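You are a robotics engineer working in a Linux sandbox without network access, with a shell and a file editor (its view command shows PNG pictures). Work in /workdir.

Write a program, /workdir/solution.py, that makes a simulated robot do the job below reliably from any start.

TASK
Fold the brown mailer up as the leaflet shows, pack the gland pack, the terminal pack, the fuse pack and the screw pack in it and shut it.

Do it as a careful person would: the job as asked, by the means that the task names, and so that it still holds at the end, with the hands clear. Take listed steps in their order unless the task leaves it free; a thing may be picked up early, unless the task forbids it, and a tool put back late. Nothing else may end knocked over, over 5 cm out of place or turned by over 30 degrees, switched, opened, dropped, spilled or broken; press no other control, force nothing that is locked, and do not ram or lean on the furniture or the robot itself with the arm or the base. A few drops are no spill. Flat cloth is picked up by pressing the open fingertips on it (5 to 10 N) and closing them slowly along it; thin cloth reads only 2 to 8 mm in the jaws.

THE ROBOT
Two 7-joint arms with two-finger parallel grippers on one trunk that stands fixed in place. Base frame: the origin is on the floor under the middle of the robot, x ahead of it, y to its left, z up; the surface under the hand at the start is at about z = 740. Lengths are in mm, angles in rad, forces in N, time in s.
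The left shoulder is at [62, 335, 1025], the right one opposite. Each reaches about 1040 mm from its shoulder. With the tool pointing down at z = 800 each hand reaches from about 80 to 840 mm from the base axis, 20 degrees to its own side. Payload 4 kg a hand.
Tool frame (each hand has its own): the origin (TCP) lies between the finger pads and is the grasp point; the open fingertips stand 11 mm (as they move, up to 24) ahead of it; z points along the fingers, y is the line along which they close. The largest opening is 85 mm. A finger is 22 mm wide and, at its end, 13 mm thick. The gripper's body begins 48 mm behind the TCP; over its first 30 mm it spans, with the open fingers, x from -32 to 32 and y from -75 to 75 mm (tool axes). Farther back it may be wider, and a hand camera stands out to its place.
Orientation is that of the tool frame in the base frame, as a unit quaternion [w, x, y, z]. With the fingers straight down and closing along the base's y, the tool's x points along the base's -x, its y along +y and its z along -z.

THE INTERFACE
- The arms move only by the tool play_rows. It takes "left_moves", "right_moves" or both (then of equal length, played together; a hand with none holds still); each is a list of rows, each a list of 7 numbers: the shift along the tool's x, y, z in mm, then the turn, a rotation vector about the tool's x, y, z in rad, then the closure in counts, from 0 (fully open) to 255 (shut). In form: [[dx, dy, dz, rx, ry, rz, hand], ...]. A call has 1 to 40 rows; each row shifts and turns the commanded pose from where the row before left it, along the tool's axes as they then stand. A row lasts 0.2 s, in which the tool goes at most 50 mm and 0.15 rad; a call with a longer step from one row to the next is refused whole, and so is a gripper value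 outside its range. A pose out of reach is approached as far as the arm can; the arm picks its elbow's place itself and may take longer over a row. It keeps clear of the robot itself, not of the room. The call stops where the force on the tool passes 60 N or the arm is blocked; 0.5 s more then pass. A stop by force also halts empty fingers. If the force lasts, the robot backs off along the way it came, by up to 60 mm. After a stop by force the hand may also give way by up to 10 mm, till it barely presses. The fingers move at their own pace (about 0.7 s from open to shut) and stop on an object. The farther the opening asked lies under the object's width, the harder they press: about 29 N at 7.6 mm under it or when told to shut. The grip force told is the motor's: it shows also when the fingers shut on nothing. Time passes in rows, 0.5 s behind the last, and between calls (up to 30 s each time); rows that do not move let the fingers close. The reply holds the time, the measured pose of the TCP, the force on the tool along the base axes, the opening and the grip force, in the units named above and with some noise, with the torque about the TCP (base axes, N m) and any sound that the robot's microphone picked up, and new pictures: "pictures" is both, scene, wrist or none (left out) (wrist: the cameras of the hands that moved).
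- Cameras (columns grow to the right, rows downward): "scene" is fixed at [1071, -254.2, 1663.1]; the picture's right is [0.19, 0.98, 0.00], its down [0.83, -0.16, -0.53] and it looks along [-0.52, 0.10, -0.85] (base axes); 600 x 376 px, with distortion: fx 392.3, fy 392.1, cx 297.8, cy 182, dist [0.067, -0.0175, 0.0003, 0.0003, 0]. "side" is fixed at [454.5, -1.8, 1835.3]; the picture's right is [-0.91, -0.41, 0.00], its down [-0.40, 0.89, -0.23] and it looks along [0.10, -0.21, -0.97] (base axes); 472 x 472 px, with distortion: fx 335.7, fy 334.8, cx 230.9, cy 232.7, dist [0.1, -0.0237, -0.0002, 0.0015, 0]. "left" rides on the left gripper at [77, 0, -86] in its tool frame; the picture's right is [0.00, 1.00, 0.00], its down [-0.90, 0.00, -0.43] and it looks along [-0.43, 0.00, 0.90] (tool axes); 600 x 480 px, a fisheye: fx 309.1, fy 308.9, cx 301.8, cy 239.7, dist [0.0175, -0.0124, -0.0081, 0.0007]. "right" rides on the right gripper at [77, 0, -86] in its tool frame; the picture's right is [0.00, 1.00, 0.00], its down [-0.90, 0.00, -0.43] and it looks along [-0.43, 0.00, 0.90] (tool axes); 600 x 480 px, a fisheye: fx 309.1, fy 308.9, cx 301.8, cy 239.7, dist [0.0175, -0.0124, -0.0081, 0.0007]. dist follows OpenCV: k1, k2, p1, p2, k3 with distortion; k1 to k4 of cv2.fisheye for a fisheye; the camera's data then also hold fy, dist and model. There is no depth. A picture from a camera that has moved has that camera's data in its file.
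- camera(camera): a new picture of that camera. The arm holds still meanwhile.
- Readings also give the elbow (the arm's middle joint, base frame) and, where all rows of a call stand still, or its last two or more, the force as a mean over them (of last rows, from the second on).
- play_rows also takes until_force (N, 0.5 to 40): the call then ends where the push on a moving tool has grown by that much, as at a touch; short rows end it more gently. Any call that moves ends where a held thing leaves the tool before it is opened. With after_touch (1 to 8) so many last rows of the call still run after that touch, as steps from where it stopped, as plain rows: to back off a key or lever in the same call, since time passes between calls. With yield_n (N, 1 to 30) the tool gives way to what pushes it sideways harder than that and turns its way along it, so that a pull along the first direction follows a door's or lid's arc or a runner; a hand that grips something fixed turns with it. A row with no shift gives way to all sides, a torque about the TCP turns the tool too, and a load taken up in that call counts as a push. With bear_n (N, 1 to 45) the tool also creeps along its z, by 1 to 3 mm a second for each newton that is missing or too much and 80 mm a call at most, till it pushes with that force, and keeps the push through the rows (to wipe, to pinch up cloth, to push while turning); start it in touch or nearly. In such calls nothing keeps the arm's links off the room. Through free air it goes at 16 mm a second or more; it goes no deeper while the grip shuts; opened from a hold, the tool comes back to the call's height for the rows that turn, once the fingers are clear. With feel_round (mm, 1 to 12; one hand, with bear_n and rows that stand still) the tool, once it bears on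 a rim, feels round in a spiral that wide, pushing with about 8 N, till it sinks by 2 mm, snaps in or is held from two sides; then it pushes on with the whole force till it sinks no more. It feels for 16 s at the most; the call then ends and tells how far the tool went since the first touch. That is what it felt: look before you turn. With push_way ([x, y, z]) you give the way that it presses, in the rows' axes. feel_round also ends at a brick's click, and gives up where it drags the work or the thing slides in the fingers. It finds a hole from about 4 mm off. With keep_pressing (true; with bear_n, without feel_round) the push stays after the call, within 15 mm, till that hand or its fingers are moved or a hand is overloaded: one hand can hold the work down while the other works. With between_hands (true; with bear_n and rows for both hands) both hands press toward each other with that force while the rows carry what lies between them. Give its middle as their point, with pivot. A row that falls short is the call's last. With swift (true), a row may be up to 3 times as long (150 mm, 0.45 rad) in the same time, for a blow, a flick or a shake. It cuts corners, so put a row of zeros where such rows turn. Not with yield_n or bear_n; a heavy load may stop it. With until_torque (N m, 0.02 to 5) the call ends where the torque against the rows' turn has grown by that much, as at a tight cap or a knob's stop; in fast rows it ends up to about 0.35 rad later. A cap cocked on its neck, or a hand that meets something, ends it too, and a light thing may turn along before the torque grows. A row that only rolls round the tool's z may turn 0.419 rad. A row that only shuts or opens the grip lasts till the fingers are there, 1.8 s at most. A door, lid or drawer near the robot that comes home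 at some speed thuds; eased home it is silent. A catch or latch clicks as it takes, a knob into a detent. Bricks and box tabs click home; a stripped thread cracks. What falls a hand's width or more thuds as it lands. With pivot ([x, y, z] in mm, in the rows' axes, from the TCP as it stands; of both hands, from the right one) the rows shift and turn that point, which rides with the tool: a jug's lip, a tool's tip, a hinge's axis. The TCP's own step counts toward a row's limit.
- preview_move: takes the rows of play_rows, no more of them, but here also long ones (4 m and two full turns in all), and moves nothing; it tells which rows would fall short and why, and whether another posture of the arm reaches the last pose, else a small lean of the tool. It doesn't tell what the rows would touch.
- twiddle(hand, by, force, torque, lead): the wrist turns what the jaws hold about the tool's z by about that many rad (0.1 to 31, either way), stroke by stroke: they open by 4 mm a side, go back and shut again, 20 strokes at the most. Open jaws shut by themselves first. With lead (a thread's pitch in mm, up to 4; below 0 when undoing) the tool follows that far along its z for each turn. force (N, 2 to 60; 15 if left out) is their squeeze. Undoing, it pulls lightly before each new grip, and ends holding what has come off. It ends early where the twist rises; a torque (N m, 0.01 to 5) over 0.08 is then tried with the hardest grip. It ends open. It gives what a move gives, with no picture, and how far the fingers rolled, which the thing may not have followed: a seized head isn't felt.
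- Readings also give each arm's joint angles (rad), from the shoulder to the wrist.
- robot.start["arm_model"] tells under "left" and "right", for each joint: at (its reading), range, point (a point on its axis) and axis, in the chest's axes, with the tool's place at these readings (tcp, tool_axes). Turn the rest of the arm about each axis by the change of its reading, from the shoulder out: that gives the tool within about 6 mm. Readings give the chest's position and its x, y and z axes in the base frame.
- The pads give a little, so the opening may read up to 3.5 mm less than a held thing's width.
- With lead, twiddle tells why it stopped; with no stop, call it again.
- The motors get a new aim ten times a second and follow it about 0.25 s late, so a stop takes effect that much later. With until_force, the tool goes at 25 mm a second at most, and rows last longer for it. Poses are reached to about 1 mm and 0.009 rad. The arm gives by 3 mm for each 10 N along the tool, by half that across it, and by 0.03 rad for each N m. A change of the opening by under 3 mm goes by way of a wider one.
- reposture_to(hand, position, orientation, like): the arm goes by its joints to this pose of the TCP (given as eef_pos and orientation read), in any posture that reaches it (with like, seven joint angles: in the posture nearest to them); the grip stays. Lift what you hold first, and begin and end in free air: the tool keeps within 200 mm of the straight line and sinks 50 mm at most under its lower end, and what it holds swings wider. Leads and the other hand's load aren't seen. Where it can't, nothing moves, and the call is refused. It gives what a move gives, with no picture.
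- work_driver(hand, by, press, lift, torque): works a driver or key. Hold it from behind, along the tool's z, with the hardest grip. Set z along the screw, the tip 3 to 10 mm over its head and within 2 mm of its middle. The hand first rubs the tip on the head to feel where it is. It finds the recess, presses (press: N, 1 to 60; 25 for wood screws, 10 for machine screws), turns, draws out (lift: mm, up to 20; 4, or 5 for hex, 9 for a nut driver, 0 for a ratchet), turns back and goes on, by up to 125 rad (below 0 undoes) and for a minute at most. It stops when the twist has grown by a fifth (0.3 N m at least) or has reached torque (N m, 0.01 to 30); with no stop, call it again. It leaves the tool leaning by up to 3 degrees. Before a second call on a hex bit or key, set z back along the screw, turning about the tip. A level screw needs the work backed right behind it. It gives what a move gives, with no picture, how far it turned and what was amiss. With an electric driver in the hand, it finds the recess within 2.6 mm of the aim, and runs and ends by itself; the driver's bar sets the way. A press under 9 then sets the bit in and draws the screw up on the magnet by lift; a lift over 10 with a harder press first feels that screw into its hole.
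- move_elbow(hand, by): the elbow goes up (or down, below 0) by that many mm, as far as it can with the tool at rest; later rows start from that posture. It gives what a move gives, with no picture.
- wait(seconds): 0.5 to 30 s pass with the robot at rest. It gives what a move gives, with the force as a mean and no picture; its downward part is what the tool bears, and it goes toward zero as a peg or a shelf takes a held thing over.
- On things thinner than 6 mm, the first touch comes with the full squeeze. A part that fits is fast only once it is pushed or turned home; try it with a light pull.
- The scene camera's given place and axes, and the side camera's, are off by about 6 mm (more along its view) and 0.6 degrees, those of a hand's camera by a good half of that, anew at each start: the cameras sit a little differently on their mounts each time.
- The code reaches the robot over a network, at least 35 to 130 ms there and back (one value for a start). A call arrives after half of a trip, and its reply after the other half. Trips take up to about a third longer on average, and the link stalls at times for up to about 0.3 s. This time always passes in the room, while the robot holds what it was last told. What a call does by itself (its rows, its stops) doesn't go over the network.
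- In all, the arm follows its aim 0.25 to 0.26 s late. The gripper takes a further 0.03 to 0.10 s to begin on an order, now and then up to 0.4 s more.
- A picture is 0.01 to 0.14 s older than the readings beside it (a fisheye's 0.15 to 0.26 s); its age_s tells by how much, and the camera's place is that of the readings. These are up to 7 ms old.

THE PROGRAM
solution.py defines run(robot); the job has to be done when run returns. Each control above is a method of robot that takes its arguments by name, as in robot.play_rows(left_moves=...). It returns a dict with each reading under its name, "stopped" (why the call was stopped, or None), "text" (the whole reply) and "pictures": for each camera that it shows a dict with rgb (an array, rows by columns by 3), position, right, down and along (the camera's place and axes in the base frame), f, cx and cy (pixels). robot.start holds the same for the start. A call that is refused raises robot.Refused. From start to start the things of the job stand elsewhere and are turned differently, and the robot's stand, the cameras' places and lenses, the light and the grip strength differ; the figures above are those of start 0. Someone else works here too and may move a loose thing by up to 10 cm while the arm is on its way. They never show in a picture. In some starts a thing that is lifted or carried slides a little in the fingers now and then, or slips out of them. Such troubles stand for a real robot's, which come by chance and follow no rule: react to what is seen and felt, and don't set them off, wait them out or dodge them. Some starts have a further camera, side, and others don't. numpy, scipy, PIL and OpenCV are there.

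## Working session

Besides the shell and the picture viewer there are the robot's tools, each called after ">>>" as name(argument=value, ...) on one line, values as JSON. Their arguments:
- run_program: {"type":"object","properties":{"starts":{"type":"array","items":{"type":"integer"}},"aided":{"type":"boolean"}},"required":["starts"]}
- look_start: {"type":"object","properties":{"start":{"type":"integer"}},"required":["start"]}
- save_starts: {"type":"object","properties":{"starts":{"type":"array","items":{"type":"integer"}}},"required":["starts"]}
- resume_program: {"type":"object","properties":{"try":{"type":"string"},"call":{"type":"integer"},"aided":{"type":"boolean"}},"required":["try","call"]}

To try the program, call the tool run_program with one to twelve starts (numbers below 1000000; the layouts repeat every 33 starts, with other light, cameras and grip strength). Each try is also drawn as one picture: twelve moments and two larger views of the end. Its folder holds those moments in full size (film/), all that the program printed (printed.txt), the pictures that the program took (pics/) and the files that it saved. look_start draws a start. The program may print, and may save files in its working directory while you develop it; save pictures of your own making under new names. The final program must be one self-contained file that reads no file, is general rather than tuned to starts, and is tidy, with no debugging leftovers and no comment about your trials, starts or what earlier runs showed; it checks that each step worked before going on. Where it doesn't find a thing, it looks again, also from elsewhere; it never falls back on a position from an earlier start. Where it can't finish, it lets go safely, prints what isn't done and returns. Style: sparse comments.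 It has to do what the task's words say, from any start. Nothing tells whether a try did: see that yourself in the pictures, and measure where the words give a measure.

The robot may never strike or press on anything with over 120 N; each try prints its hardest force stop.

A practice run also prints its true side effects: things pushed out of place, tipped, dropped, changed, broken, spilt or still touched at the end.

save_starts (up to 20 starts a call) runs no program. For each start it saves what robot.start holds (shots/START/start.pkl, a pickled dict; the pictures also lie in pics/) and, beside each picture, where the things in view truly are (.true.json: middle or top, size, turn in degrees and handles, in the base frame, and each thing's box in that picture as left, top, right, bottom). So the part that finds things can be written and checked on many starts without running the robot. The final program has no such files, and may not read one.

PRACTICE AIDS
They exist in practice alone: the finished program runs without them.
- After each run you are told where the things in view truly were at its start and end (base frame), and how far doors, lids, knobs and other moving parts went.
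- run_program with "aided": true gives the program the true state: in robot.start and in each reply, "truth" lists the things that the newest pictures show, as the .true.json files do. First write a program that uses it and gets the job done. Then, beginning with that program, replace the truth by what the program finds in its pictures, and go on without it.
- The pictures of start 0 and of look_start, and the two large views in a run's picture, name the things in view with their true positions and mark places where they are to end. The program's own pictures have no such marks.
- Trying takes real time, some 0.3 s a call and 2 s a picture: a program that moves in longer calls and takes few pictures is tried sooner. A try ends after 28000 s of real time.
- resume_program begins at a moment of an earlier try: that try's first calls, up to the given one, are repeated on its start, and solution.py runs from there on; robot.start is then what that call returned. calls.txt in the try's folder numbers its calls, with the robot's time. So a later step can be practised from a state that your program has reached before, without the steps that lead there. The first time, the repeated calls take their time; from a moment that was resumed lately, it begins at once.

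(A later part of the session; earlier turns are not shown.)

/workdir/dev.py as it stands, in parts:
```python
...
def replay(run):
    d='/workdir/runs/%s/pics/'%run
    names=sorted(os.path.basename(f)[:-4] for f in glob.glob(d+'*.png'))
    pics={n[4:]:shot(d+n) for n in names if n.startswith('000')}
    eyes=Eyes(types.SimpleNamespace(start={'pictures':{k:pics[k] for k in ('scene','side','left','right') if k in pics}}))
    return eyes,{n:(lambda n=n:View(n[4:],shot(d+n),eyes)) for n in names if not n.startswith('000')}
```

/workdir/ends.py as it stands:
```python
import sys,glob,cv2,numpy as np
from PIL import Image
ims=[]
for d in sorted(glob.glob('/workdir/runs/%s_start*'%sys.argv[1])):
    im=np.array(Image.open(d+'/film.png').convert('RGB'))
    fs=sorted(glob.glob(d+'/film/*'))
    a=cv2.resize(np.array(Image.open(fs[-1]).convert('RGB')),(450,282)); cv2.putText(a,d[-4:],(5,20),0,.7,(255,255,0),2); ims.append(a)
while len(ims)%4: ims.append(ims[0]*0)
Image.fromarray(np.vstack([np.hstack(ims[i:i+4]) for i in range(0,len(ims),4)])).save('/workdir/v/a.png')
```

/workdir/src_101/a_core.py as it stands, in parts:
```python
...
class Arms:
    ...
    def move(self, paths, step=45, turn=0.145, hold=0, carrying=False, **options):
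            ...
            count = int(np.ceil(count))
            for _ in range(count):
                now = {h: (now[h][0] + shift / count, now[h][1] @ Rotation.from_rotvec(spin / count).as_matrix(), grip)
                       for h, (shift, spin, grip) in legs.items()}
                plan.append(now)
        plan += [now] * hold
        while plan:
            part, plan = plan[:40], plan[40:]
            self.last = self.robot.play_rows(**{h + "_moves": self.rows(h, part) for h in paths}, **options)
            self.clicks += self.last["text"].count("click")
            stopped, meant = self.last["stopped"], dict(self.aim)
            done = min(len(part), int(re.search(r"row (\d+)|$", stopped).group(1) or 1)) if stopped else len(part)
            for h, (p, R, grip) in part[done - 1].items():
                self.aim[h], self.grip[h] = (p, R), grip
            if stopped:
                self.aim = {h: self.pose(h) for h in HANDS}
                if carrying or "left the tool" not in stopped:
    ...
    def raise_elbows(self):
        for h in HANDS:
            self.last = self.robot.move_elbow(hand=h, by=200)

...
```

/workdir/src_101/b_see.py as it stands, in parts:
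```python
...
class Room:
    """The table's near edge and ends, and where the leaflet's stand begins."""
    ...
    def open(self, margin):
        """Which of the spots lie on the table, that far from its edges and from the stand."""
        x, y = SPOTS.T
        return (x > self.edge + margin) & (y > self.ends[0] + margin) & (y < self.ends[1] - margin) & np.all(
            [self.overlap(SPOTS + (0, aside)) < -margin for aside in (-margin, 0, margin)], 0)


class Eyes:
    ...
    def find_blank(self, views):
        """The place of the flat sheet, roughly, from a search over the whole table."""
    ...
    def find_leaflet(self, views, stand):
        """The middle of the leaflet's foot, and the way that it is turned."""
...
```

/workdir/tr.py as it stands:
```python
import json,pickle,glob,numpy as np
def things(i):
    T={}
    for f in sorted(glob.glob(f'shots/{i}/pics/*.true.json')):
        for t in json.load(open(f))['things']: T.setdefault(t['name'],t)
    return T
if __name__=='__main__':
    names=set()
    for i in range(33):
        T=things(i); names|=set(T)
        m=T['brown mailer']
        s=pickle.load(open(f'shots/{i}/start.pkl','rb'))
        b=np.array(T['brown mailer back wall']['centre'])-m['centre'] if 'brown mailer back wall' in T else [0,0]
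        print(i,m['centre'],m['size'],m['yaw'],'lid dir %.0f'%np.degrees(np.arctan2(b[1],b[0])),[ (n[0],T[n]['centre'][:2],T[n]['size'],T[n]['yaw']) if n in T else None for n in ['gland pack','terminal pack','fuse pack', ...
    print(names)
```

>>> run_program(starts=[1025,1048,1049,1050,1051,1052,1053,1054,1055,1056])

```text
start 1025: the program ran to its end; ended at 880 s after 488 calls; force stops 0; side effects: none; picture: runs/102_start1025/film.png
truly, at the start (base frame, mm): brown mailer middle [541.0, -36.0, 743.0], turned -50.0 degrees; gland pack middle [467.0, 319.0, 751.0], turned 54.0 degrees; brown mailer inside top [544.0, -34.0, 744.0], turned -50.0 degrees; terminal pack middle [358.0, -182.0, 750.0], turned 171.0 degrees; fuse pack middle [311.0, 215.0, 749.0], turned 128.0 degrees; screw pack middle [524.0, -334.0, 749.0], turned 159.0 degrees; brown mailer right front ear middle [552.0, -195.0, 744.0], turned to -0.2 degrees (shut 90.0, open 0.0); brown mailer left back ear middle [530.0, 123.0, 741.0], turned to 1.0 degrees (shut 90.0, open 0.0); brown mailer left lid wing middle [612.0, 175.0, 742.0], turned to 0.7 degrees (shut 90.0, open 0.0); brown mailer left inner wall middle [409.0, 120.0, 742.0], turned to 0.0 degrees (shut 90.0, open 0.0); brown mailer left wall top middle [432.0, 93.0, 741.0], turned to 0.1 degrees (shut 90.0, open 0.0); brown mailer front wall middle [468.0, -98.0, 743.0], turned to 0.1 degrees (shut 90.0, open 0.0); brown mailer left outer wall middle [454.0, 67.0, 741.0], turned to 0.8 degrees (shut 90.0, open 0.0); brown mailer right outer wall middle [628.0, -139.0, 744.0], turned to -0.6 degrees (shut 90.0, open 0.0); brown mailer right wall top middle [651.0, -166.0, 744.0], turned to -0.3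 degrees (shut 90.0, open 0.0); brown mailer right inner wall middle [673.0, -192.0, 744.0], turned to -0.1 degrees (shut 90.0, open 0.0)
truly, at the end (base frame, mm): brown mailer middle [467.0, 0.0, 741.0], turned 89.0 degrees; brown mailer right wall top middle [469.0, 100.0, 804.0], turned to 92.6 degrees (shut 90.0, open 0.0); brown mailer left wall top middle [465.0, -100.0, 804.0], turned to 92.9 degrees (shut 90.0, open 0.0); brown mailer right outer wall middle [469.0, 103.0, 773.0], turned to 89.6 degrees (shut 90.0, open 0.0); brown mailer left outer wall middle [465.0, -104.0, 773.0], turned to 89.6 degrees (shut 90.0, open 0.0); brown mailer right lid wing middle [465.0, 92.0, 781.0], turned to 88.9 degrees (shut 90.0, open 0.0); brown mailer left lid wing middle [461.0, -93.0, 781.0], turned to 88.8 degrees (shut 90.0, open 0.0); brown mailer right inner wall middle [469.0, 96.0, 773.0], turned to 86.8 degrees (shut 90.0, open 0.0); brown mailer left inner wall middle [465.0, -97.0, 773.0], turned to 86.6 degrees (shut 90.0, open 0.0); brown mailer lid middle [461.0, 0.0, 805.0], turned to 92.9 degrees (shut 90.0, open 0.0); brown mailer back wall middle [401.0, 1.0, 773.0], turned to 86.6 degrees (shut 90.0, open 0.0); brown mailer tuck flap middle [526.0, -1.0, 777.0], turned to 86.4 degrees (shut 90.0, open 0.0); brown mailer front wall middle [530.0, -1.0, 773.0], turned to 91.2 degrees (shut 90.0, open 0.0)
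truly, parts that move: brown mailer right front ear turns from 90 (shut) to 0 (open) degrees: -0.2 at the start, -27.9 to 161.1 on the way, 89.6 at the end; brown mailer left back ear turns from 90 (shut) to 0 (open) degrees: 1 at the start, -43.3 to 156.3 on the way, 90 at the end; brown mailer left lid wing turns from 90 (shut) to 0 (open) degrees: 0.7 at the start, 0 to 95.4 on the way, 88.8 at the end; brown mailer left inner wall turns from 90 (shut) to 0 (open) degrees: 0 at the start, 0 to 109.9 on the way, 86.6 at the end; brown mailer left wall top turns from 90 (shut) to 0 (open) degrees: 0.1 at the start, -0.5 to 98.5 on the way, 92.9 at the end; brown mailer front wall turns from 90 (shut) to 0 (open) degrees: 0.1 at the start, -0.1 to 146.9 on the way, 91.2 at the end; brown mailer left outer wall turns from 90 (shut) to 0 (open) degrees: 0.8 at the start, 0 to 90.5 on the way, 89.6 at the end; brown mailer right outer wall turns from 90 (shut) to 0 (open) degrees: -0.6 at the start, -1 to 90.5 on the way, 89.6 at the end
The mailer is folded, packed and shut.

start 1048: the program ran to its end; ended at 662 s after 371 calls; force stops 0; side effects: none; picture: runs/102_start1048/film.png
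truly, at the start (base frame, mm): brown mailer middle [541.0, -91.0, 741.0], turned 130.0 degrees; gland pack middle [456.0, 443.0, 751.0], turned -25.0 degrees; brown mailer inside top [538.0, -93.0, 743.0], turned 130.0 degrees; terminal pack middle [706.0, -339.0, 750.0], turned 22.0 degrees; fuse pack middle [513.0, 212.0, 749.0], turned 57.0 degrees; screw pack middle [516.0, -394.0, 749.0], turned -123.0 degrees; brown mailer left lid wing middle [468.0, -301.0, 741.0], turned to 0.0 degrees (shut 90.0, open 0.0); brown mailer left back ear middle [550.0, -250.0, 741.0], turned to 0.0 degrees (shut 90.0, open 0.0); brown mailer lid middle [395.0, -212.0, 741.0], turned to -0.0 degrees (shut 90.0, open 0.0); brown mailer back wall middle [467.0, -152.0, 741.0], turned to -0.0 degrees (shut 90.0, open 0.0); brown mailer tuck flap middle [325.0, -269.0, 741.0], turned to -0.0 degrees (shut 90.0, open 0.0); brown mailer left outer wall middle [627.0, -195.0, 741.0], turned to 0.0 degrees (shut 90.0, open 0.0); brown mailer left wall top middle [649.0, -221.0, 741.0], turned to 0.0 degrees (shut 90.0, open 0.0); brown mailer left inner wall middle [671.0, -248.0, 741.0], turned to 0.0 degrees (shut 90.0, open 0.0); brown mailer right front ear middle [531.0, 68.0, 741.0], turned to -0.0 degrees (shut 90.0, open 0.0); brown mailer right inner wall middle [410.0, 66.0, 741.0], turned to 0.0 degrees (shut 90.0, open 0.0)
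truly, at the end (base frame, mm): brown mailer middle [466.0, 0.0, 741.0], turned 91.0 degrees; brown mailer left wall top middle [467.0, -101.0, 804.0], turned to 92.7 degrees (shut 90.0, open 0.0); brown mailer right wall top middle [465.0, 100.0, 804.0], turned to 92.8 degrees (shut 90.0, open 0.0); brown mailer left outer wall middle [467.0, -104.0, 773.0], turned to 89.6 degrees (shut 90.0, open 0.0); brown mailer right outer wall middle [465.0, 103.0, 773.0], turned to 89.6 degrees (shut 90.0, open 0.0); brown mailer left lid wing middle [463.0, -93.0, 781.0], turned to 88.6 degrees (shut 90.0, open 0.0); brown mailer right lid wing middle [461.0, 92.0, 781.0], turned to 89.0 degrees (shut 90.0, open 0.0); brown mailer left inner wall middle [467.0, -97.0, 773.0], turned to 87.0 degrees (shut 90.0, open 0.0); brown mailer right inner wall middle [465.0, 96.0, 773.0], turned to 86.6 degrees (shut 90.0, open 0.0); brown mailer right front ear middle [499.0, 100.0, 771.0], turned to 89.6 degrees (shut 90.0, open 0.0); brown mailer lid middle [460.0, 0.0, 805.0], turned to 93.4 degrees (shut 90.0, open 0.0); brown mailer back wall middle [400.0, -1.0, 773.0], turned to 86.5 degrees (shut 90.0, open 0.0); brown mailer tuck flap middle [524.0, 0.0, 777.0], turned to 85.9 degrees (shut 90.0, open 0.0); brown mailer front wall middle [529.0, 0.0, 773.0], turned to 91.2 degrees (shut 90.0, open 0.0)
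truly, parts that move: brown mailer left lid wing turns from 90 (shut) to 0 (open) degrees: 0 at the start, -0.5 to 94.1 on the way, 88.6 at the end; brown mailer left back ear turns from 90 (shut) to 0 (open) degrees: 0 at the start, -44.5 to 155.9 on the way, 89.6 at the end; brown mailer lid turns from 90 (shut) to 0 (open) degrees: -0 at the start, -0.4 to 93.4 on the way, 93.4 at the end; brown mailer back wall turns from 90 (shut) to 0 (open) degrees: -0 at the start, -0 to 152 on the way, 86.5 at the end; brown mailer tuck flap turns from 90 (shut) to 0 (open) degrees: -0 at the start, -0 to 126.7 on the way, 85.9 at the end; brown mailer left outer wall turns from 90 (shut) to 0 (open) degrees: 0 at the start, -0.1 to 90.5 on the way, 89.6 at the end; brown mailer left wall top turns from 90 (shut) to 0 (open) degrees: 0 at the start, -0.4 to 98.4 on the way, 92.7 at the end; brown mailer left inner wall turns from 90 (shut) to 0 (open) degrees: 0 at the start, 0 to 109.6 on the way, 87 at the end
The mailer is folded, packed and shut.

start 1049: the program ran to its end; ended at 692 s after 391 calls; force stops 0; side effects: none; picture: runs/102_start1049/film.png
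truly, at the start (base frame, mm): brown mailer middle [559.0, -3.0, 741.0], turned -87.0 degrees; gland pack middle [658.0, 256.0, 751.0], turned 76.0 degrees; brown mailer inside top [563.0, -3.0, 743.0], turned -87.0 degrees; terminal pack middle [720.0, -285.0, 750.0], turned 37.0 degrees; fuse pack middle [457.0, 219.0, 749.0], turned 143.0 degrees; screw pack middle [498.0, -364.0, 749.0], turned 169.0 degrees; brown mailer right inner wall middle [568.0, -207.0, 742.0], turned to 0.0 degrees (shut 90.0, open 0.0); brown mailer right wall top middle [567.0, -173.0, 742.0], turned to 0.0 degrees (shut 90.0, open 0.0); brown mailer right front ear middle [471.0, -136.0, 742.0], turned to -0.0 degrees (shut 90.0, open 0.0); brown mailer left inner wall middle [550.0, 201.0, 742.0], turned to 0.0 degrees (shut 90.0, open 0.0); brown mailer left wall top middle [552.0, 167.0, 742.0], turned to 0.0 degrees (shut 90.0, open 0.0); brown mailer right outer wall middle [565.0, -138.0, 742.0], turned to 0.0 degrees (shut 90.0, open 0.0); brown mailer left outer wall middle [553.0, 132.0, 741.0], turned to 0.0 degrees (shut 90.0, open 0.0); brown mailer left front ear middle [459.0, 121.0, 742.0], turned to 0.0 degrees (shut 90.0, open 0.0); brown mailer left back ear middle [648.0, 130.0, 741.0], turned to 0.0 degrees (shut 90.0, open 0.0); brown mailer right back ear middle [659.0, -127.0, 741.0], turned to 0.0 degrees (shut 90.0, open 0.0)
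truly, at the end (base frame, mm): brown mailer middle [467.0, -1.0, 741.0], turned 90.0 degrees; brown mailer right wall top middle [468.0, 99.0, 805.0], turned to 88.5 degrees (shut 90.0, open 0.0); brown mailer left wall top middle [467.0, -102.0, 804.0], turned to 92.9 degrees (shut 90.0, open 0.0); brown mailer right outer wall middle [468.0, 102.0, 773.0], turned to 89.6 degrees (shut 90.0, open 0.0); brown mailer left outer wall middle [467.0, -105.0, 773.0], turned to 89.6 degrees (shut 90.0, open 0.0); brown mailer right lid wing middle [464.0, 91.0, 781.0], turned to 89.0 degrees (shut 90.0, open 0.0); brown mailer left lid wing middle [463.0, -94.0, 781.0], turned to 88.7 degrees (shut 90.0, open 0.0); brown mailer right inner wall middle [468.0, 95.0, 774.0], turned to 90.8 degrees (shut 90.0, open 0.0); brown mailer left inner wall middle [467.0, -98.0, 773.0], turned to 86.7 degrees (shut 90.0, open 0.0); brown mailer right front ear middle [503.0, 99.0, 771.0], turned to 89.6 degrees (shut 90.0, open 0.0); brown mailer lid middle [463.0, -1.0, 805.0], turned to 92.8 degrees (shut 90.0, open 0.0); brown mailer back wall middle [402.0, -1.0, 773.0], turned to 87.0 degrees (shut 90.0, open 0.0); brown mailer tuck flap middle [527.0, -2.0, 777.0], turned to 86.6 degrees (shut 90.0, open 0.0); brown mailer front wall middle [531.0, -2.0, 773.0], turned to 91.2 degrees (shut 90.0, open 0.0)
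truly, parts that move: brown mailer right inner wall turns from 90 (shut) to 0 (open) degrees: 0 at the start, 0 to 109.5 on the way, 90.8 at the end; brown mailer right wall top turns from 90 (shut) to 0 (open) degrees: 0 at the start, 0 to 98.1 on the way, 88.5 at the end; brown mailer right front ear turns from 90 (shut) to 0 (open) degrees: -0 at the start, -27.9 to 160.7 on the way, 89.6 at the end; brown mailer left inner wall turns from 90 (shut) to 0 (open) degrees: 0 at the start, 0 to 108.2 on the way, 86.7 at the end; brown mailer left wall top turns from 90 (shut) to 0 (open) degrees: 0 at the start, -0.5 to 98.1 on the way, 92.9 at the end; brown mailer right outer wall turns from 90 (shut) to 0 (open) degrees: 0 at the start, 0 to 90.5 on the way, 89.6 at the end; brown mailer left outer wall turns from 90 (shut) to 0 (open) degrees: 0 at the start, -0.1 to 90.5 on the way, 89.6 at the end; brown mailer left front ear turns from 90 (shut) to 0 (open) degrees: 0 at the start, -27.9 to 163 on the way, 89.5 at the end
The mailer is folded, packed and shut.

start 1050: the program ran to its end; ended at 735 s after 310 calls; force stops 0; side effects: none; picture: runs/102_start1050/film.png
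truly, at the start (base frame, mm): brown mailer middle [547.0, -57.0, 743.0], turned -90.0 degrees; gland pack middle [604.0, 294.0, 751.0], turned 175.0 degrees; brown mailer inside top [551.0, -57.0, 745.0], turned -90.0 degrees; terminal pack middle [488.0, -362.0, 750.0], turned -124.0 degrees; fuse pack middle [445.0, 258.0, 749.0], turned 66.0 degrees; screw pack middle [406.0, -283.0, 749.0], turned -104.0 degrees; brown mailer right inner wall middle [548.0, -261.0, 743.0], turned to -0.0 degrees (shut 90.0, open 0.0); brown mailer right wall top middle [548.0, -227.0, 743.0], turned to -0.0 degrees (shut 90.0, open 0.0); brown mailer right front ear middle [453.0, -186.0, 743.0], turned to -0.0 degrees (shut 90.0, open 0.0); brown mailer right outer wall middle [548.0, -192.0, 744.0], turned to -0.6 degrees (shut 90.0, open 0.0); brown mailer left inner wall middle [546.0, 147.0, 742.0], turned to 0.0 degrees (shut 90.0, open 0.0); brown mailer left wall top middle [546.0, 113.0, 742.0], turned to 0.0 degrees (shut 90.0, open 0.0); brown mailer left outer wall middle [546.0, 78.0, 743.0], turned to -0.0 degrees (shut 90.0, open 0.0); brown mailer left front ear middle [452.0, 71.0, 742.0], turned to 0.3 degrees (shut 90.0, open 0.0); brown mailer right back ear middle [642.0, -185.0, 745.0], turned to -0.0 degrees (shut 90.0, open 0.0); brown mailer left back ear middle [640.0, 72.0, 744.0], turned to -0.0 degrees (shut 90.0, open 0.0)
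truly, at the end (base frame, mm): brown mailer middle [605.0, -58.0, 742.0], turned -91.0 degrees; gland pack middle [604.0, 294.0, 751.0], turned 175.0 degrees; brown mailer inside top [609.0, -58.0, 743.0], turned -91.0 degrees; terminal pack middle [488.0, -362.0, 750.0], turned -124.0 degrees; fuse pack middle [445.0, 258.0, 749.0], turned 66.0 degrees; screw pack middle [406.0, -283.0, 749.0], turned -104.0 degrees; brown mailer right inner wall middle [603.0, -262.0, 742.0], turned to 0.0 degrees (shut 90.0, open 0.0); brown mailer right wall top middle [603.0, -228.0, 742.0], turned to -0.0 degrees (shut 90.0, open 0.0); brown mailer left inner wall middle [608.0, 146.0, 742.0], turned to -0.1 degrees (shut 90.0, open 0.0); brown mailer left wall top middle [607.0, 112.0, 742.0], turned to 0.3 degrees (shut 90.0, open 0.0); brown mailer right outer wall middle [604.0, -193.0, 742.0], turned to 0.0 degrees (shut 90.0, open 0.0); brown mailer left outer wall middle [607.0, 77.0, 742.0], turned to 0.0 degrees (shut 90.0, open 0.0); brown mailer right front ear middle [510.0, -185.0, 742.0], turned to 0.1 degrees (shut 90.0, open 0.0); brown mailer left front ear middle [512.0, 72.0, 742.0], turned to 0.1 degrees (shut 90.0, open 0.0); brown mailer right back ear middle [698.0, -187.0, 742.0], turned to 0.7 degrees (shut 90.0, open 0.0); brown mailer left back ear middle [701.0, 70.0, 742.0], turned to 0.1 degrees (shut 90.0, open 0.0)
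truly, parts that move: brown mailer right inner wall turns from 90 (shut) to 0 (open) degrees: -0 at the start, -0 to 0.1 on the way, 0 at the end; brown mailer right wall top turns from 90 (shut) to 0 (open) degrees: -0 at the start, -0 to -0 on the way, -0 at the end; brown mailer right front ear turns from 90 (shut) to 0 (open) degrees: -0 at the start, -0 to 0.2 on the way, 0.1 at the end; brown mailer right outer wall turns from 90 (shut) to 0 (open) degrees: -0.6 at the start, -0.6 to 0.5 on the way, 0 at the end; brown mailer left inner wall turns from 90 (shut) to 0 (open) degrees: 0 at the start, -0.1 to 0 on the way, -0.1 at the end; brown mailer left wall top turns from 90 (shut) to 0 (open) degrees: 0 at the start, 0 to 0.4 on the way, 0.3 at the end; brown mailer left outer wall turns from 90 (shut) to 0 (open) degrees: -0 at the start, -0.3 to 0.5 on the way, 0 at the end; brown mailer left front ear turns from 90 (shut) to 0 (open) degrees: 0.3 at the start, -0 to 0.8 on the way, 0.1 at the end
Stopped: the sheet is stuck fast under the leaflet. Not done: free the sheet, lay the sheet before the robot, raise the front wall, raise the back wall, fold the left ears in, fold the right ears in, lock the right side wall, lock the left side wall, put the packs in, fold the wings, shut the lid, leave the leaflet where it stood.

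start 1051: the program ran to its end; ended at 733 s after 294 calls; force stops 0; side effects: none; picture: runs/102_start1051/film.png
truly, at the start (base frame, mm): brown mailer middle [580.0, -213.0, 741.0], turned -112.0 degrees; gland pack middle [395.0, 201.0, 751.0], turned 164.0 degrees; brown mailer inside top [583.0, -215.0, 743.0], turned -112.0 degrees; terminal pack middle [368.0, -247.0, 750.0], turned 45.0 degrees; fuse pack middle [465.0, 38.0, 749.0], turned 68.0 degrees; screw pack middle [345.0, -162.0, 749.0], turned 96.0 degrees; brown mailer right inner wall middle [503.0, -402.0, 742.0], turned to 0.0 degrees (shut 90.0, open 0.0); brown mailer right wall top middle [515.0, -370.0, 742.0], turned to 0.0 degrees (shut 90.0, open 0.0); brown mailer right outer wall middle [529.0, -338.0, 742.0], turned to 0.0 degrees (shut 90.0, open 0.0); brown mailer right front ear middle [444.0, -297.0, 742.0], turned to 0.0 degrees (shut 90.0, open 0.0); brown mailer right back ear middle [618.0, -368.0, 742.0], turned to -0.0 degrees (shut 90.0, open 0.0); brown mailer front wall middle [491.0, -177.0, 742.0], turned to 0.0 degrees (shut 90.0, open 0.0); brown mailer right lid wing middle [713.0, -392.0, 745.0], turned to -0.0 degrees (shut 90.0, open 0.0); brown mailer back wall middle [668.0, -249.0, 742.0], turned to 0.6 degrees (shut 90.0, open 0.0); brown mailer left front ear middle [541.0, -58.0, 742.0], turned to -0.0 degrees (shut 90.0, open 0.0); brown mailer lid middle [755.0, -285.0, 745.0], turned to 2.4 degrees (shut 90.0, open 0.0)
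truly, at the end (base frame, mm): brown mailer middle [630.0, -214.0, 742.0], turned -108.0 degrees; gland pack middle [395.0, 201.0, 751.0], turned 164.0 degrees; brown mailer inside top [634.0, -215.0, 743.0], turned -108.0 degrees; terminal pack middle [368.0, -247.0, 750.0], turned 45.0 degrees; fuse pack middle [465.0, 38.0, 749.0], turned 68.0 degrees; screw pack middle [345.0, -162.0, 749.0], turned 96.0 degrees; brown mailer right front ear middle [500.0, -306.0, 742.0], turned to 0.3 degrees (shut 90.0, open 0.0); brown mailer right outer wall middle [587.0, -342.0, 742.0], turned to 0.0 degrees (shut 90.0, open 0.0); brown mailer front wall middle [539.0, -184.0, 742.0], turned to 0.2 degrees (shut 90.0, open 0.0); brown mailer right wall top middle [576.0, -375.0, 742.0], turned to -0.0 degrees (shut 90.0, open 0.0); brown mailer right inner wall middle [566.0, -408.0, 742.0], turned to 0.0 degrees (shut 90.0, open 0.0); brown mailer right back ear middle [679.0, -365.0, 742.0], turned to 0.1 degrees (shut 90.0, open 0.0); brown mailer back wall middle [721.0, -244.0, 741.0], turned to 0.1 degrees (shut 90.0, open 0.0); brown mailer left front ear middle [581.0, -62.0, 742.0], turned to 0.2 degrees (shut 90.0, open 0.0); brown mailer left inner wall middle [694.0, -20.0, 742.0], turned to -0.0 degrees (shut 90.0, open 0.0); brown mailer left wall top middle [683.0, -52.0, 742.0], turned to 0.1 degrees (shut 90.0, open 0.0)
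truly, parts that move: brown mailer right inner wall turns from 90 (shut) to 0 (open) degrees: 0 at the start, 0 to 0.2 on the way, 0 at the end; brown mailer right wall top turns from 90 (shut) to 0 (open) degrees: 0 at the start, -0.2 to 0.2 on the way, -0 at the end; brown mailer right outer wall turns from 90 (shut) to 0 (open) degrees: 0 at the start, 0 to 0.6 on the way, 0 at the end; brown mailer right front ear turns from 90 (shut) to 0 (open) degrees: 0 at the start, 0 to 0.4 on the way, 0.3 at the end; brown mailer right back ear turns from 90 (shut) to 0 (open) degrees: -0 at the start, -0 to 0.1 on the way, 0.1 at the end; brown mailer front wall turns from 90 (shut) to 0 (open) degrees: 0 at the start, 0 to 0.2 on the way, 0.2 at the end; brown mailer right lid wing turns from 90 (shut) to 0 (open) degrees: -0 at the start, -0 to -0 on the way, -0 at the end; brown mailer back wall turns from 90 (shut) to 0 (open) degrees: 0.6 at the start, -0.1 to 1.5 on the way, 0.1 at the end
Stopped: the sheet is stuck fast under the leaflet. Not done: free the sheet, lay the sheet before the robot, raise the front wall, raise the back wall, fold the left ears in, fold the right ears in, lock the right side wall, lock the left side wall, put the packs in, fold the wings, shut the lid, leave the leaflet where it stood.

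start 1052: the program ran to its end; ended at 753 s after 412 calls; force stops 0; side effects: none; picture: runs/102_start1052/film.png
truly, at the start (base frame, mm): brown mailer middle [459.0, -112.0, 741.0], turned -116.0 degrees; gland pack middle [624.0, 220.0, 751.0], turned 60.0 degrees; brown mailer inside top [462.0, -113.0, 743.0], turned -116.0 degrees; terminal pack middle [470.0, -451.0, 750.0], turned 80.0 degrees; fuse pack middle [514.0, 272.0, 749.0], turned -58.0 degrees; screw pack middle [376.0, -399.0, 749.0], turned -139.0 degrees; brown mailer left inner wall middle [548.0, 72.0, 741.0], turned to 0.0 degrees (shut 90.0, open 0.0); brown mailer left wall top middle [533.0, 41.0, 741.0], turned to 0.0 degrees (shut 90.0, open 0.0); brown mailer left outer wall middle [517.0, 10.0, 741.0], turned to 0.0 degrees (shut 90.0, open 0.0); brown mailer left front ear middle [430.0, 45.0, 741.0], turned to -0.0 degrees (shut 90.0, open 0.0); brown mailer left back ear middle [599.0, -37.0, 741.0], turned to 0.0 degrees (shut 90.0, open 0.0); brown mailer right back ear middle [487.0, -269.0, 741.0], turned to 0.0 degrees (shut 90.0, open 0.0); brown mailer right wall top middle [385.0, -265.0, 741.0], turned to 0.0 degrees (shut 90.0, open 0.0); brown mailer right outer wall middle [400.0, -233.0, 741.0], turned to 0.0 degrees (shut 90.0, open 0.0); brown mailer right inner wall middle [370.0, -295.0, 741.0], turned to 0.0 degrees (shut 90.0, open 0.0); brown mailer right lid wing middle [580.0, -299.0, 741.0], turned to 0.0 degrees (shut 90.0, open 0.0)
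truly, at the end (base frame, mm): brown mailer right wall top middle [469.0, 101.0, 804.0], turned to 91.6 degrees (shut 90.0, open 0.0); brown mailer left wall top middle [468.0, -99.0, 805.0], turned to 90.3 degrees (shut 90.0, open 0.0); brown mailer right outer wall middle [469.0, 104.0, 773.0], turned to 89.6 degrees (shut 90.0, open 0.0); brown mailer left outer wall middle [468.0, -103.0, 773.0], turned to 89.6 degrees (shut 90.0, open 0.0); brown mailer right lid wing middle [465.0, 93.0, 782.0], turned to 88.9 degrees (shut 90.0, open 0.0); brown mailer left lid wing middle [465.0, -92.0, 782.0], turned to 88.3 degrees (shut 90.0, open 0.0); brown mailer right inner wall middle [469.0, 97.0, 773.0], turned to 87.7 degrees (shut 90.0, open 0.0); brown mailer right front ear middle [504.0, 101.0, 771.0], turned to 89.6 degrees (shut 90.0, open 0.0); brown mailer lid middle [464.0, 1.0, 805.0], turned to 92.5 degrees (shut 90.0, open 0.0); brown mailer back wall middle [403.0, 1.0, 773.0], turned to 86.8 degrees (shut 90.0, open 0.0); brown mailer tuck flap middle [528.0, 1.0, 778.0], turned to 86.9 degrees (shut 90.0, open 0.0); brown mailer front wall middle [532.0, 1.0, 773.0], turned to 91.2 degrees (shut 90.0, open 0.0)
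truly, parts that move: brown mailer left inner wall turns from 90 (shut) to 0 (open) degrees: 0 at the start, 0 to 107.2 on the way, 90.5 at the end; brown mailer left wall top turns from 90 (shut) to 0 (open) degrees: 0 at the start, -0.4 to 98.7 on the way, 90.3 at the end; brown mailer left outer wall turns from 90 (shut) to 0 (open) degrees: 0 at the start, -0.1 to 90.4 on the way, 89.6 at the end; brown mailer left front ear turns from 90 (shut) to 0 (open) degrees: -0 at the start, -30 to 156.5 on the way, 90 at the end; brown mailer left back ear turns from 90 (shut) to 0 (open) degrees: 0 at the start, -36.3 to 151.8 on the way, 90 at the end; brown mailer right back ear turns from 90 (shut) to 0 (open) degrees: 0 at the start, -36.3 to 157.2 on the way, 89.5 at the end; brown mailer right wall top turns from 90 (shut) to 0 (open) degrees: 0 at the start, -0.2 to 98.3 on the way, 91.6 at the end; brown mailer right outer wall turns from 90 (shut) to 0 (open) degrees: 0 at the start, 0 to 90.5 on the way, 89.6 at the end
The mailer is folded, packed and shut.

start 1053: the program ran to its end; ended at 686 s after 273 calls; force stops 1, the hardest at 60 N; side effects: none; picture: runs/102_start1053/film.png
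truly, at the start (base frame, mm): brown mailer middle [580.0, -104.0, 742.0], turned -107.0 degrees; gland pack middle [351.0, 262.0, 751.0], turned 119.0 degrees; brown mailer inside top [584.0, -105.0, 744.0], turned -107.0 degrees; terminal pack middle [586.0, -457.0, 750.0], turned -147.0 degrees; fuse pack middle [495.0, 255.0, 749.0], turned 150.0 degrees; screw pack middle [395.0, 32.0, 749.0], turned -33.0 degrees; brown mailer left front ear middle [527.0, 47.0, 742.0], turned to 0.2 degrees (shut 90.0, open 0.0); brown mailer left inner wall middle [639.0, 91.0, 742.0], turned to 0.0 degrees (shut 90.0, open 0.0); brown mailer left wall top middle [629.0, 59.0, 742.0], turned to 0.0 degrees (shut 90.0, open 0.0); brown mailer left outer wall middle [619.0, 25.0, 742.0], turned to 0.1 degrees (shut 90.0, open 0.0); brown mailer right inner wall middle [520.0, -299.0, 743.0], turned to -0.0 degrees (shut 90.0, open 0.0); brown mailer right wall top middle [530.0, -266.0, 743.0], turned to -0.0 degrees (shut 90.0, open 0.0); brown mailer front wall middle [489.0, -76.0, 742.0], turned to 0.0 degrees (shut 90.0, open 0.0); brown mailer right front ear middle [452.0, -199.0, 742.0], turned to -0.0 degrees (shut 90.0, open 0.0); brown mailer right outer wall middle [541.0, -233.0, 743.0], turned to -0.1 degrees (shut 90.0, open 0.0); brown mailer left back ear middle [708.0, -8.0, 742.0], turned to 0.0 degrees (shut 90.0, open 0.0)
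truly, at the end (base frame, mm): brown mailer middle [558.0, -193.0, 744.0], turned -115.0 degrees; gland pack middle [351.0, 262.0, 751.0], turned 119.0 degrees; brown mailer inside top [562.0, -194.0, 745.0], turned -115.0 degrees; terminal pack middle [586.0, -457.0, 750.0], turned -147.0 degrees; fuse pack middle [495.0, 255.0, 749.0], turned 150.0 degrees; screw pack middle [395.0, 32.0, 749.0], turned -33.0 degrees; brown mailer right outer wall middle [502.0, -315.0, 742.0], turned to 1.1 degrees (shut 90.0, open 0.0); brown mailer right back ear middle [591.0, -349.0, 742.0], turned to 1.1 degrees (shut 90.0, open 0.0); brown mailer right wall top middle [488.0, -347.0, 742.0], turned to 0.2 degrees (shut 90.0, open 0.0); brown mailer back wall middle [645.0, -232.0, 743.0], turned to -0.1 degrees (shut 90.0, open 0.0); brown mailer right front ear middle [419.0, -271.0, 742.0], turned to 1.0 degrees (shut 90.0, open 0.0); brown mailer right inner wall middle [473.0, -378.0, 742.0], turned to 0.1 degrees (shut 90.0, open 0.0); brown mailer front wall middle [472.0, -153.0, 744.0], turned to 0.0 degrees (shut 90.0, open 0.0); brown mailer left front ear middle [526.0, -37.0, 746.0], turned to -0.3 degrees (shut 90.0, open 0.0); brown mailer left inner wall middle [643.0, -7.0, 746.0], turned to -0.2 degrees (shut 90.0, open 0.0); brown mailer left wall top middle [629.0, -38.0, 746.0], turned to -0.2 degrees (shut 90.0, open 0.0)
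truly, parts that move: brown mailer left front ear turns from 90 (shut) to 0 (open) degrees: 0.2 at the start, -0.3 to 0.7 on the way, -0.3 at the end; brown mailer left inner wall turns from 90 (shut) to 0 (open) degrees: 0 at the start, -0.2 to 0.3 on the way, -0.2 at the end; brown mailer left wall top turns from 90 (shut) to 0 (open) degrees: 0 at the start, -0.2 to 0.3 on the way, -0.2 at the end; brown mailer left outer wall turns from 90 (shut) to 0 (open) degrees: 0.1 at the start, -1.6 to 0.2 on the way, -0.7 at the end; brown mailer right inner wall turns from 90 (shut) to 0 (open) degrees: -0 at the start, -0.1 to 0.7 on the way, 0.1 at the end; brown mailer right wall top turns from 90 (shut) to 0 (open) degrees: -0 at the start, -0.7 to 2.2 on the way, 0.2 at the end; brown mailer front wall turns from 90 (shut) to 0 (open) degrees: 0 at the start, 0 to 0.8 on the way, 0 at the end; brown mailer right front ear turns from 90 (shut) to 0 (open) degrees: -0 at the start, -0 to 1.6 on the way, 1 at the end
Stopped: the sheet is stuck fast under the leaflet. Not done: free the sheet, lay the sheet before the robot, raise the front wall, raise the back wall, fold the left ears in, fold the right ears in, lock the right side wall, lock the left side wall, put the packs in, fold the wings, shut the lid, leave the leaflet where it stood.

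start 1054: the program ran to its end; ended at 836 s after 461 calls; force stops 0; side effects: none; picture: runs/102_start1054/film.png
truly, at the start (base frame, mm): brown mailer middle [574.0, 14.0, 741.0], turned -127.0 degrees; gland pack middle [589.0, 244.0, 751.0], turned -168.0 degrees; brown mailer inside top [577.0, 12.0, 743.0], turned -127.0 degrees; terminal pack middle [640.0, -319.0, 750.0], turned 57.0 degrees; fuse pack middle [479.0, 359.0, 749.0], turned -130.0 degrees; screw pack middle [403.0, -239.0, 749.0], turned 13.0 degrees; brown mailer left front ear middle [577.0, 173.0, 741.0], turned to -0.0 degrees (shut 90.0, open 0.0); brown mailer front wall middle [498.0, 72.0, 741.0], turned to 0.0 degrees (shut 90.0, open 0.0); brown mailer right inner wall middle [450.0, -149.0, 741.0], turned to 0.0 degrees (shut 90.0, open 0.0); brown mailer left outer wall middle [655.0, 121.0, 741.0], turned to 0.0 degrees (shut 90.0, open 0.0); brown mailer right wall top middle [471.0, -121.0, 741.0], turned to 0.0 degrees (shut 90.0, open 0.0); brown mailer left wall top middle [677.0, 149.0, 741.0], turned to 0.0 degrees (shut 90.0, open 0.0); brown mailer right back ear middle [571.0, -145.0, 741.0], turned to 0.0 degrees (shut 90.0, open 0.0); brown mailer left inner wall middle [697.0, 177.0, 741.0], turned to 0.0 degrees (shut 90.0, open 0.0); brown mailer right outer wall middle [492.0, -93.0, 741.0], turned to 0.0 degrees (shut 90.0, open 0.0); brown mailer right lid wing middle [656.0, -193.0, 741.0], turned to 0.0 degrees (shut 90.0, open 0.0)
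truly, at the end (base frame, mm): brown mailer right wall top middle [469.0, 100.0, 805.0], turned to 88.4 degrees (shut 90.0, open 0.0); brown mailer left wall top middle [469.0, -100.0, 805.0], turned to 89.9 degrees (shut 90.0, open 0.0); brown mailer right outer wall middle [469.0, 104.0, 773.0], turned to 89.6 degrees (shut 90.0, open 0.0); brown mailer left outer wall middle [469.0, -103.0, 773.0], turned to 89.6 degrees (shut 90.0, open 0.0); brown mailer right lid wing middle [465.0, 93.0, 781.0], turned to 89.0 degrees (shut 90.0, open 0.0); brown mailer left lid wing middle [465.0, -93.0, 781.0], turned to 87.9 degrees (shut 90.0, open 0.0); brown mailer right inner wall middle [469.0, 97.0, 774.0], turned to 90.9 degrees (shut 90.0, open 0.0); brown mailer left inner wall middle [469.0, -97.0, 773.0], turned to 90.5 degrees (shut 90.0, open 0.0); brown mailer right front ear middle [504.0, 100.0, 771.0], turned to 89.6 degrees (shut 90.0, open 0.0); brown mailer lid middle [464.0, 0.0, 804.0], turned to 93.4 degrees (shut 90.0, open 0.0); brown mailer back wall middle [403.0, 0.0, 773.0], turned to 86.6 degrees (shut 90.0, open 0.0); brown mailer tuck flap middle [528.0, 0.0, 776.0], turned to 85.9 degrees (shut 90.0, open 0.0); brown mailer front wall middle [532.0, 0.0, 773.0], turned to 91.2 degrees (shut 90.0, open 0.0)
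truly, parts that move: brown mailer left front ear turns from 90 (shut) to 0 (open) degrees: -0 at the start, -30.3 to 156.2 on the way, 89.8 at the end; brown mailer front wall turns from 90 (shut) to 0 (open) degrees: 0 at the start, 0 to 147.6 on the way, 91.2 at the end; brown mailer right inner wall turns from 90 (shut) to 0 (open) degrees: 0 at the start, 0 to 109.3 on the way, 90.9 at the end; brown mailer left outer wall turns from 90 (shut) to 0 (open) degrees: 0 at the start, -0.1 to 90.4 on the way, 89.6 at the end; brown mailer right wall top turns from 90 (shut) to 0 (open) degrees: 0 at the start, 0 to 98.6 on the way, 88.4 at the end; brown mailer left wall top turns from 90 (shut) to 0 (open) degrees: 0 at the start, -0.5 to 98.8 on the way, 89.9 at the end; brown mailer right back ear turns from 90 (shut) to 0 (open) degrees: 0 at the start, -38 to 157.2 on the way, 89.5 at the end; brown mailer left inner wall turns from 90 (shut) to 0 (open) degrees: 0 at the start, 0 to 108.4 on the way, 90.5 at the end
The mailer is folded, packed and shut.

start 1055: the program ran to its end; ended at 664 s after 365 calls; force stops 0; side effects: none; picture: runs/102_start1055/film.png
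truly, at the start (base frame, mm): brown mailer middle [607.0, -107.0, 741.0], turned 144.0 degrees; gland pack middle [526.0, 218.0, 751.0], turned 72.0 degrees; brown mailer inside top [604.0, -110.0, 743.0], turned 144.0 degrees; terminal pack middle [755.0, -335.0, 750.0], turned -36.0 degrees; fuse pack middle [655.0, 141.0, 749.0], turned 129.0 degrees; screw pack middle [709.0, -462.0, 749.0], turned 140.0 degrees; brown mailer right front ear middle [557.0, 45.0, 741.0], turned to -0.0 degrees (shut 90.0, open 0.0); brown mailer left lid wing middle [590.0, -329.0, 741.0], turned to 0.0 degrees (shut 90.0, open 0.0); brown mailer lid middle [497.0, -261.0, 741.0], turned to 0.0 degrees (shut 90.0, open 0.0); brown mailer tuck flap middle [444.0, -335.0, 741.0], turned to -0.0 degrees (shut 90.0, open 0.0); brown mailer right wall top middle [468.0, -8.0, 741.0], turned to 0.0 degrees (shut 90.0, open 0.0); brown mailer right inner wall middle [441.0, 12.0, 741.0], turned to 0.0 degrees (shut 90.0, open 0.0); brown mailer right outer wall middle [497.0, -28.0, 741.0], turned to 0.0 degrees (shut 90.0, open 0.0); brown mailer left back ear middle [657.0, -258.0, 741.0], turned to 0.0 degrees (shut 90.0, open 0.0); brown mailer back wall middle [551.0, -185.0, 741.0], turned to -0.0 degrees (shut 90.0, open 0.0); brown mailer front wall middle [662.0, -29.0, 741.0], turned to 0.0 degrees (shut 90.0, open 0.0)
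truly, at the end (base frame, mm): brown mailer middle [469.0, 1.0, 741.0], turned 90.0 degrees; brown mailer right wall top middle [469.0, 101.0, 805.0], turned to 87.2 degrees (shut 90.0, open 0.0); brown mailer left wall top middle [468.0, -99.0, 804.0], turned to 92.1 degrees (shut 90.0, open 0.0); brown mailer right outer wall middle [469.0, 105.0, 773.0], turned to 89.6 degrees (shut 90.0, open 0.0); brown mailer left outer wall middle [468.0, -102.0, 773.0], turned to 89.6 degrees (shut 90.0, open 0.0); brown mailer right lid wing middle [465.0, 94.0, 781.0], turned to 89.0 degrees (shut 90.0, open 0.0); brown mailer right inner wall middle [469.0, 98.0, 774.0], turned to 92.1 degrees (shut 90.0, open 0.0); brown mailer left lid wing middle [464.0, -91.0, 781.0], turned to 88.6 degrees (shut 90.0, open 0.0); brown mailer right front ear middle [504.0, 101.0, 771.0], turned to 89.6 degrees (shut 90.0, open 0.0); brown mailer left inner wall middle [468.0, -95.0, 773.0], turned to 87.6 degrees (shut 90.0, open 0.0); brown mailer lid middle [463.0, 1.0, 805.0], turned to 93.7 degrees (shut 90.0, open 0.0); brown mailer back wall middle [403.0, 1.0, 773.0], turned to 86.2 degrees (shut 90.0, open 0.0); brown mailer tuck flap middle [527.0, 1.0, 777.0], turned to 85.6 degrees (shut 90.0, open 0.0); brown mailer front wall middle [532.0, 1.0, 773.0], turned to 91.0 degrees (shut 90.0, open 0.0)
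truly, parts that move: brown mailer right front ear turns from 90 (shut) to 0 (open) degrees: -0 at the start, -27.9 to 157.8 on the way, 89.6 at the end; brown mailer left lid wing turns from 90 (shut) to 0 (open) degrees: 0 at the start, -0.5 to 93.9 on the way, 88.6 at the end; brown mailer lid turns from 90 (shut) to 0 (open) degrees: 0 at the start, -0.8 to 93.7 on the way, 93.7 at the end; brown mailer tuck flap turns from 90 (shut) to 0 (open) degrees: -0 at the start, -0 to 116.2 on the way, 85.6 at the end; brown mailer right wall top turns from 90 (shut) to 0 (open) degrees: 0 at the start, 0 to 98.2 on the way, 87.2 at the end; brown mailer right inner wall turns from 90 (shut) to 0 (open) degrees: 0 at the start, 0 to 109.6 on the way, 92.1 at the end; brown mailer right outer wall turns from 90 (shut) to 0 (open) degrees: 0 at the start, -0.2 to 90.4 on the way, 89.6 at the end; brown mailer left back ear turns from 90 (shut) to 0 (open) degrees: 0 at the start, -42.3 to 154 on the way, 89.6 at the end
The mailer is folded, packed and shut.

start 1056: the program ran to its end; ended at 731 s after 408 calls; force stops 0; side effects: none; picture: runs/102_start1056/film.png
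truly, at the start (base frame, mm): brown mailer middle [585.0, -159.0, 741.0], turned -67.0 degrees; gland pack middle [559.0, 308.0, 751.0], turned 89.0 degrees; brown mailer inside top [589.0, -157.0, 743.0], turned -67.0 degrees; terminal pack middle [522.0, -490.0, 750.0], turned 139.0 degrees; fuse pack middle [600.0, 196.0, 749.0], turned -138.0 degrees; screw pack middle [433.0, -239.0, 749.0], turned -107.0 degrees; brown mailer left inner wall middle [504.0, 28.0, 741.0], turned to 0.0 degrees (shut 90.0, open 0.0); brown mailer left wall top middle [517.0, -3.0, 741.0], turned to 0.0 degrees (shut 90.0, open 0.0); brown mailer left outer wall middle [531.0, -35.0, 741.0], turned to 0.0 degrees (shut 90.0, open 0.0); brown mailer left front ear middle [447.0, -79.0, 741.0], turned to -0.0 degrees (shut 90.0, open 0.0); brown mailer right front ear middle [550.0, -315.0, 741.0], turned to -0.0 degrees (shut 90.0, open 0.0); brown mailer left back ear middle [620.0, -4.0, 741.0], turned to 0.0 degrees (shut 90.0, open 0.0); brown mailer front wall middle [497.0, -197.0, 741.0], turned to 0.0 degrees (shut 90.0, open 0.0); brown mailer right outer wall middle [639.0, -283.0, 741.0], turned to 0.0 degrees (shut 90.0, open 0.0); brown mailer right wall top middle [653.0, -315.0, 741.0], turned to 0.0 degrees (shut 90.0, open 0.0); brown mailer right inner wall middle [666.0, -346.0, 741.0], turned to 0.0 degrees (shut 90.0, open 0.0)
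truly, at the end (base frame, mm): brown mailer right wall top middle [469.0, 102.0, 804.0], turned to 91.9 degrees (shut 90.0, open 0.0); brown mailer left wall top middle [467.0, -98.0, 805.0], turned to 89.9 degrees (shut 90.0, open 0.0); brown mailer right outer wall middle [469.0, 105.0, 773.0], turned to 89.6 degrees (shut 90.0, open 0.0); brown mailer left outer wall middle [467.0, -102.0, 773.0], turned to 89.6 degrees (shut 90.0, open 0.0); brown mailer right lid wing middle [465.0, 94.0, 781.0], turned to 88.9 degrees (shut 90.0, open 0.0); brown mailer right inner wall middle [469.0, 98.0, 773.0], turned to 87.4 degrees (shut 90.0, open 0.0); brown mailer left lid wing middle [464.0, -91.0, 781.0], turned to 87.9 degrees (shut 90.0, open 0.0); brown mailer right front ear middle [503.0, 102.0, 771.0], turned to 89.6 degrees (shut 90.0, open 0.0); brown mailer lid middle [463.0, 2.0, 805.0], turned to 92.6 degrees (shut 90.0, open 0.0); brown mailer back wall middle [402.0, 2.0, 773.0], turned to 86.9 degrees (shut 90.0, open 0.0); brown mailer tuck flap middle [527.0, 1.0, 777.0], turned to 86.8 degrees (shut 90.0, open 0.0); brown mailer front wall middle [531.0, 1.0, 773.0], turned to 91.2 degrees (shut 90.0, open 0.0)
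truly, parts that move: brown mailer left inner wall turns from 90 (shut) to 0 (open) degrees: 0 at the start, 0 to 109.5 on the way, 90.4 at the end; brown mailer left wall top turns from 90 (shut) to 0 (open) degrees: 0 at the start, -0.4 to 98.4 on the way, 89.9 at the end; brown mailer left outer wall turns from 90 (shut) to 0 (open) degrees: 0 at the start, -0.2 to 90.5 on the way, 89.6 at the end; brown mailer left front ear turns from 90 (shut) to 0 (open) degrees: -0 at the start, -29.4 to 159.9 on the way, 89.6 at the end; brown mailer right front ear turns from 90 (shut) to 0 (open) degrees: -0 at the start, -29.4 to 162.2 on the way, 89.6 at the end; brown mailer left back ear turns from 90 (shut) to 0 (open) degrees: 0 at the start, -33.2 to 157 on the way, 89.6 at the end; brown mailer front wall turns from 90 (shut) to 0 (open) degrees: 0 at the start, 0 to 147.4 on the way, 91.2 at the end; brown mailer right outer wall turns from 90 (shut) to 0 (open) degrees: 0 at the start, 0 to 90.5 on the way, 89.6 at the end
The mailer is folded, packed and shut.
```

```bash
cd /workdir && python3 ends.py 102; cat > /tmp/c.py <<'E'
import sys; sys.path.insert(0,'/workdir')
exec(open('/workdir/dev.py').read())
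run=sys.argv[1]
eyes,V=replay(run)
first=eyes.first
place=eyes.find_blank(first); room=Room(first,place)
print('home',eyes.find_leaflet(first,room.stand),place,room.edge,room.stand)
names=sorted(V)
print(len(names),names)
E
timeout 300 python3 /tmp/c.py 102_start1053; awk '{print $2,$4}' runs/102_start1053/calls.txt | tr '\n' ' ' | sed 's/play_rows/p/g;s/camera/C/g;s/move_elbow/E/g;s/wait/w/g'
```

```text
home [854.1 -30.   -8. ] [ 578. -102.  252.] 300 840
42 ['008_left', '009_right', '013_left', '014_right', '015_scene', '016_side', '022_scene', '023_side', '024_left', '025_right', '033_scene', '034_side', '035_left', '036_right', '194_left', '195_right', '196_scene', '197_side', '202_scene', '203_side', '204_left', '205_right', '211_scene', '212_side', '213_left', '214_right', '272_left', '273_right', '274_scene', '275_side', '280_scene', '281_side', '282_left', '283_right', '289_scene', '290_side', '291_left', '292_right', '313_left', '314_right', '315_scene', '316_side']
6.5 p 7.4 E 8.9 E 11.1 p 14.9 p 14.9 C 15.1 C 17.9 p 20.8 p 20.9 C 21.0 C 21.1 C 21.2 C 30.2 p 31.1 E 32.6 E 34.0 p 34.0 C 34.1 C 34.2 C 34.3 C 37.3 p 38.8 p 40.6 p 43.0 p 47.0 p 47.1 C 47.2 C 47.2 C 47.4 C 50.0 p 51.0 p 52.6 p 56.2 p 57.6 p 59.0 p 60.4 p 61.7 p 63.1 p 64.5 p 65.6 p 71.2 w 72.4 p 78.0 w 79.1 p 84.7 w 85.8 p 91.4 w 92.6 p 98.1 w 99.3 p 104.9 w 106.0 p 111.6 w 112.8 p 118.4 w 119.5 p 125.1 w 126.3 p 131.8 w 133.0 p 138.5 w 139.7 p 145.3 w 146.4 p 152.0 w 153.2 p 158.7 w 159.9 p 165.5 w 166.7 p 172.2 w 173.4 p 178.9 w 180.1 p 185.7 w 186.8 p 192.4 w 193.6 p 199.2 w 200.3 p 205.9 w 207.1 p 212.6 w 213.8 p 219.4 w 220.5 p 226.1 w 227.3 p 232.8 w 234.0 p 239.6 w 240.7 p 246.3 w 247.5 p 253.0 w 254.2 p 259.8 w 260.9 p 266.5 w 267.6 p 273.2 w 274.4 p 280.2 w 281.3 p 286.9 w 288.1 p 293.6 w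 294.8 p 300.4 w 301.5 p 307.1 w 308.3 p 313.8 w 315.0 p 320.6 w 321.8 p 327.3 w 328.6 p 334.1 w 335.4 p 341.0 w 342.1 p 347.7 w 348.9 p 354.4 w 355.7 p 361.3 w 362.5 p 368.1 w 369.3 p 374.8 w 376.0 p 381.6 w 382.8 p 388.3 w 389.5 p 395.0 w 396.2 p 401.8 w 402.9 p 408.5 w 409.7 p 415.2 w 416.4 p 422.0 w 423.1 p 427.1 w 428.3 p 429.8 p 433.0 p 435.1 reposture_to 437.3 p 439.6 p 442.6 p 442.6 C 442.7 C 442.8 C 442.9 C 448.9 p 450.1 E 451.0 E 452.4 p 452.4 C 452.5 C 452.6 C 452.7 C 455.8 p 457.4 p 459.3 p 461.7 p 464.3 p 464.4 C 464.5 C 464.6 C 464.6 C 467.3 p 468.3 p 469.9 p 472.6 p 474.0 p 475.4 p 476.7 p 478.1 p 479.5 p 480.9 p 482.1 p 487.7 w 488.9 p 494.4 w 495.6 p 501.2 w 502.4 p 507.9 w 509.1 p 514.7 w 515.8 p 521.4 w 522.6 p 528.1 w 529.3 p 534.9 w 536.0 p 541.6 w 542.8 p 548.3 w 549.5 p 555.1 w 556.4 p 562.0 w 563.1 p 568.7 w 569.9 p 575.4 w 576.6 p 582.2 w 583.4 p 588.9 w 590.1 p 595.6 w 596.8 p 602.5 w 603.6 p 605.0 p 608.0 p 611.2 p 614.9 p 618.6 p 618.7 C 618.8 C 618.9 C 619.0 C 626.0 p 626.9 E 628.2 E 629.6 p 629.6 C 629.7 C 629.8 C 629.9 C 632.9 p 634.4 p 636.4 p 638.8 p 642.4 p 642.4 C 642.5 C 642.6 C 642.7 C 645.1 p 646.3 p 647.9 p 651.5 p 652.9 p 654.2 p 655.6 p 657.0 p 658.3 p 659.7 p 660.9 p 662.0 p 663.2 p 664.6 p 667.1 p 671.1 p 674.0 reposture_to 678.0 p 681.7 p 681.8 C 681.9 C 682.0 C 682.1 C 686.1 p 
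```

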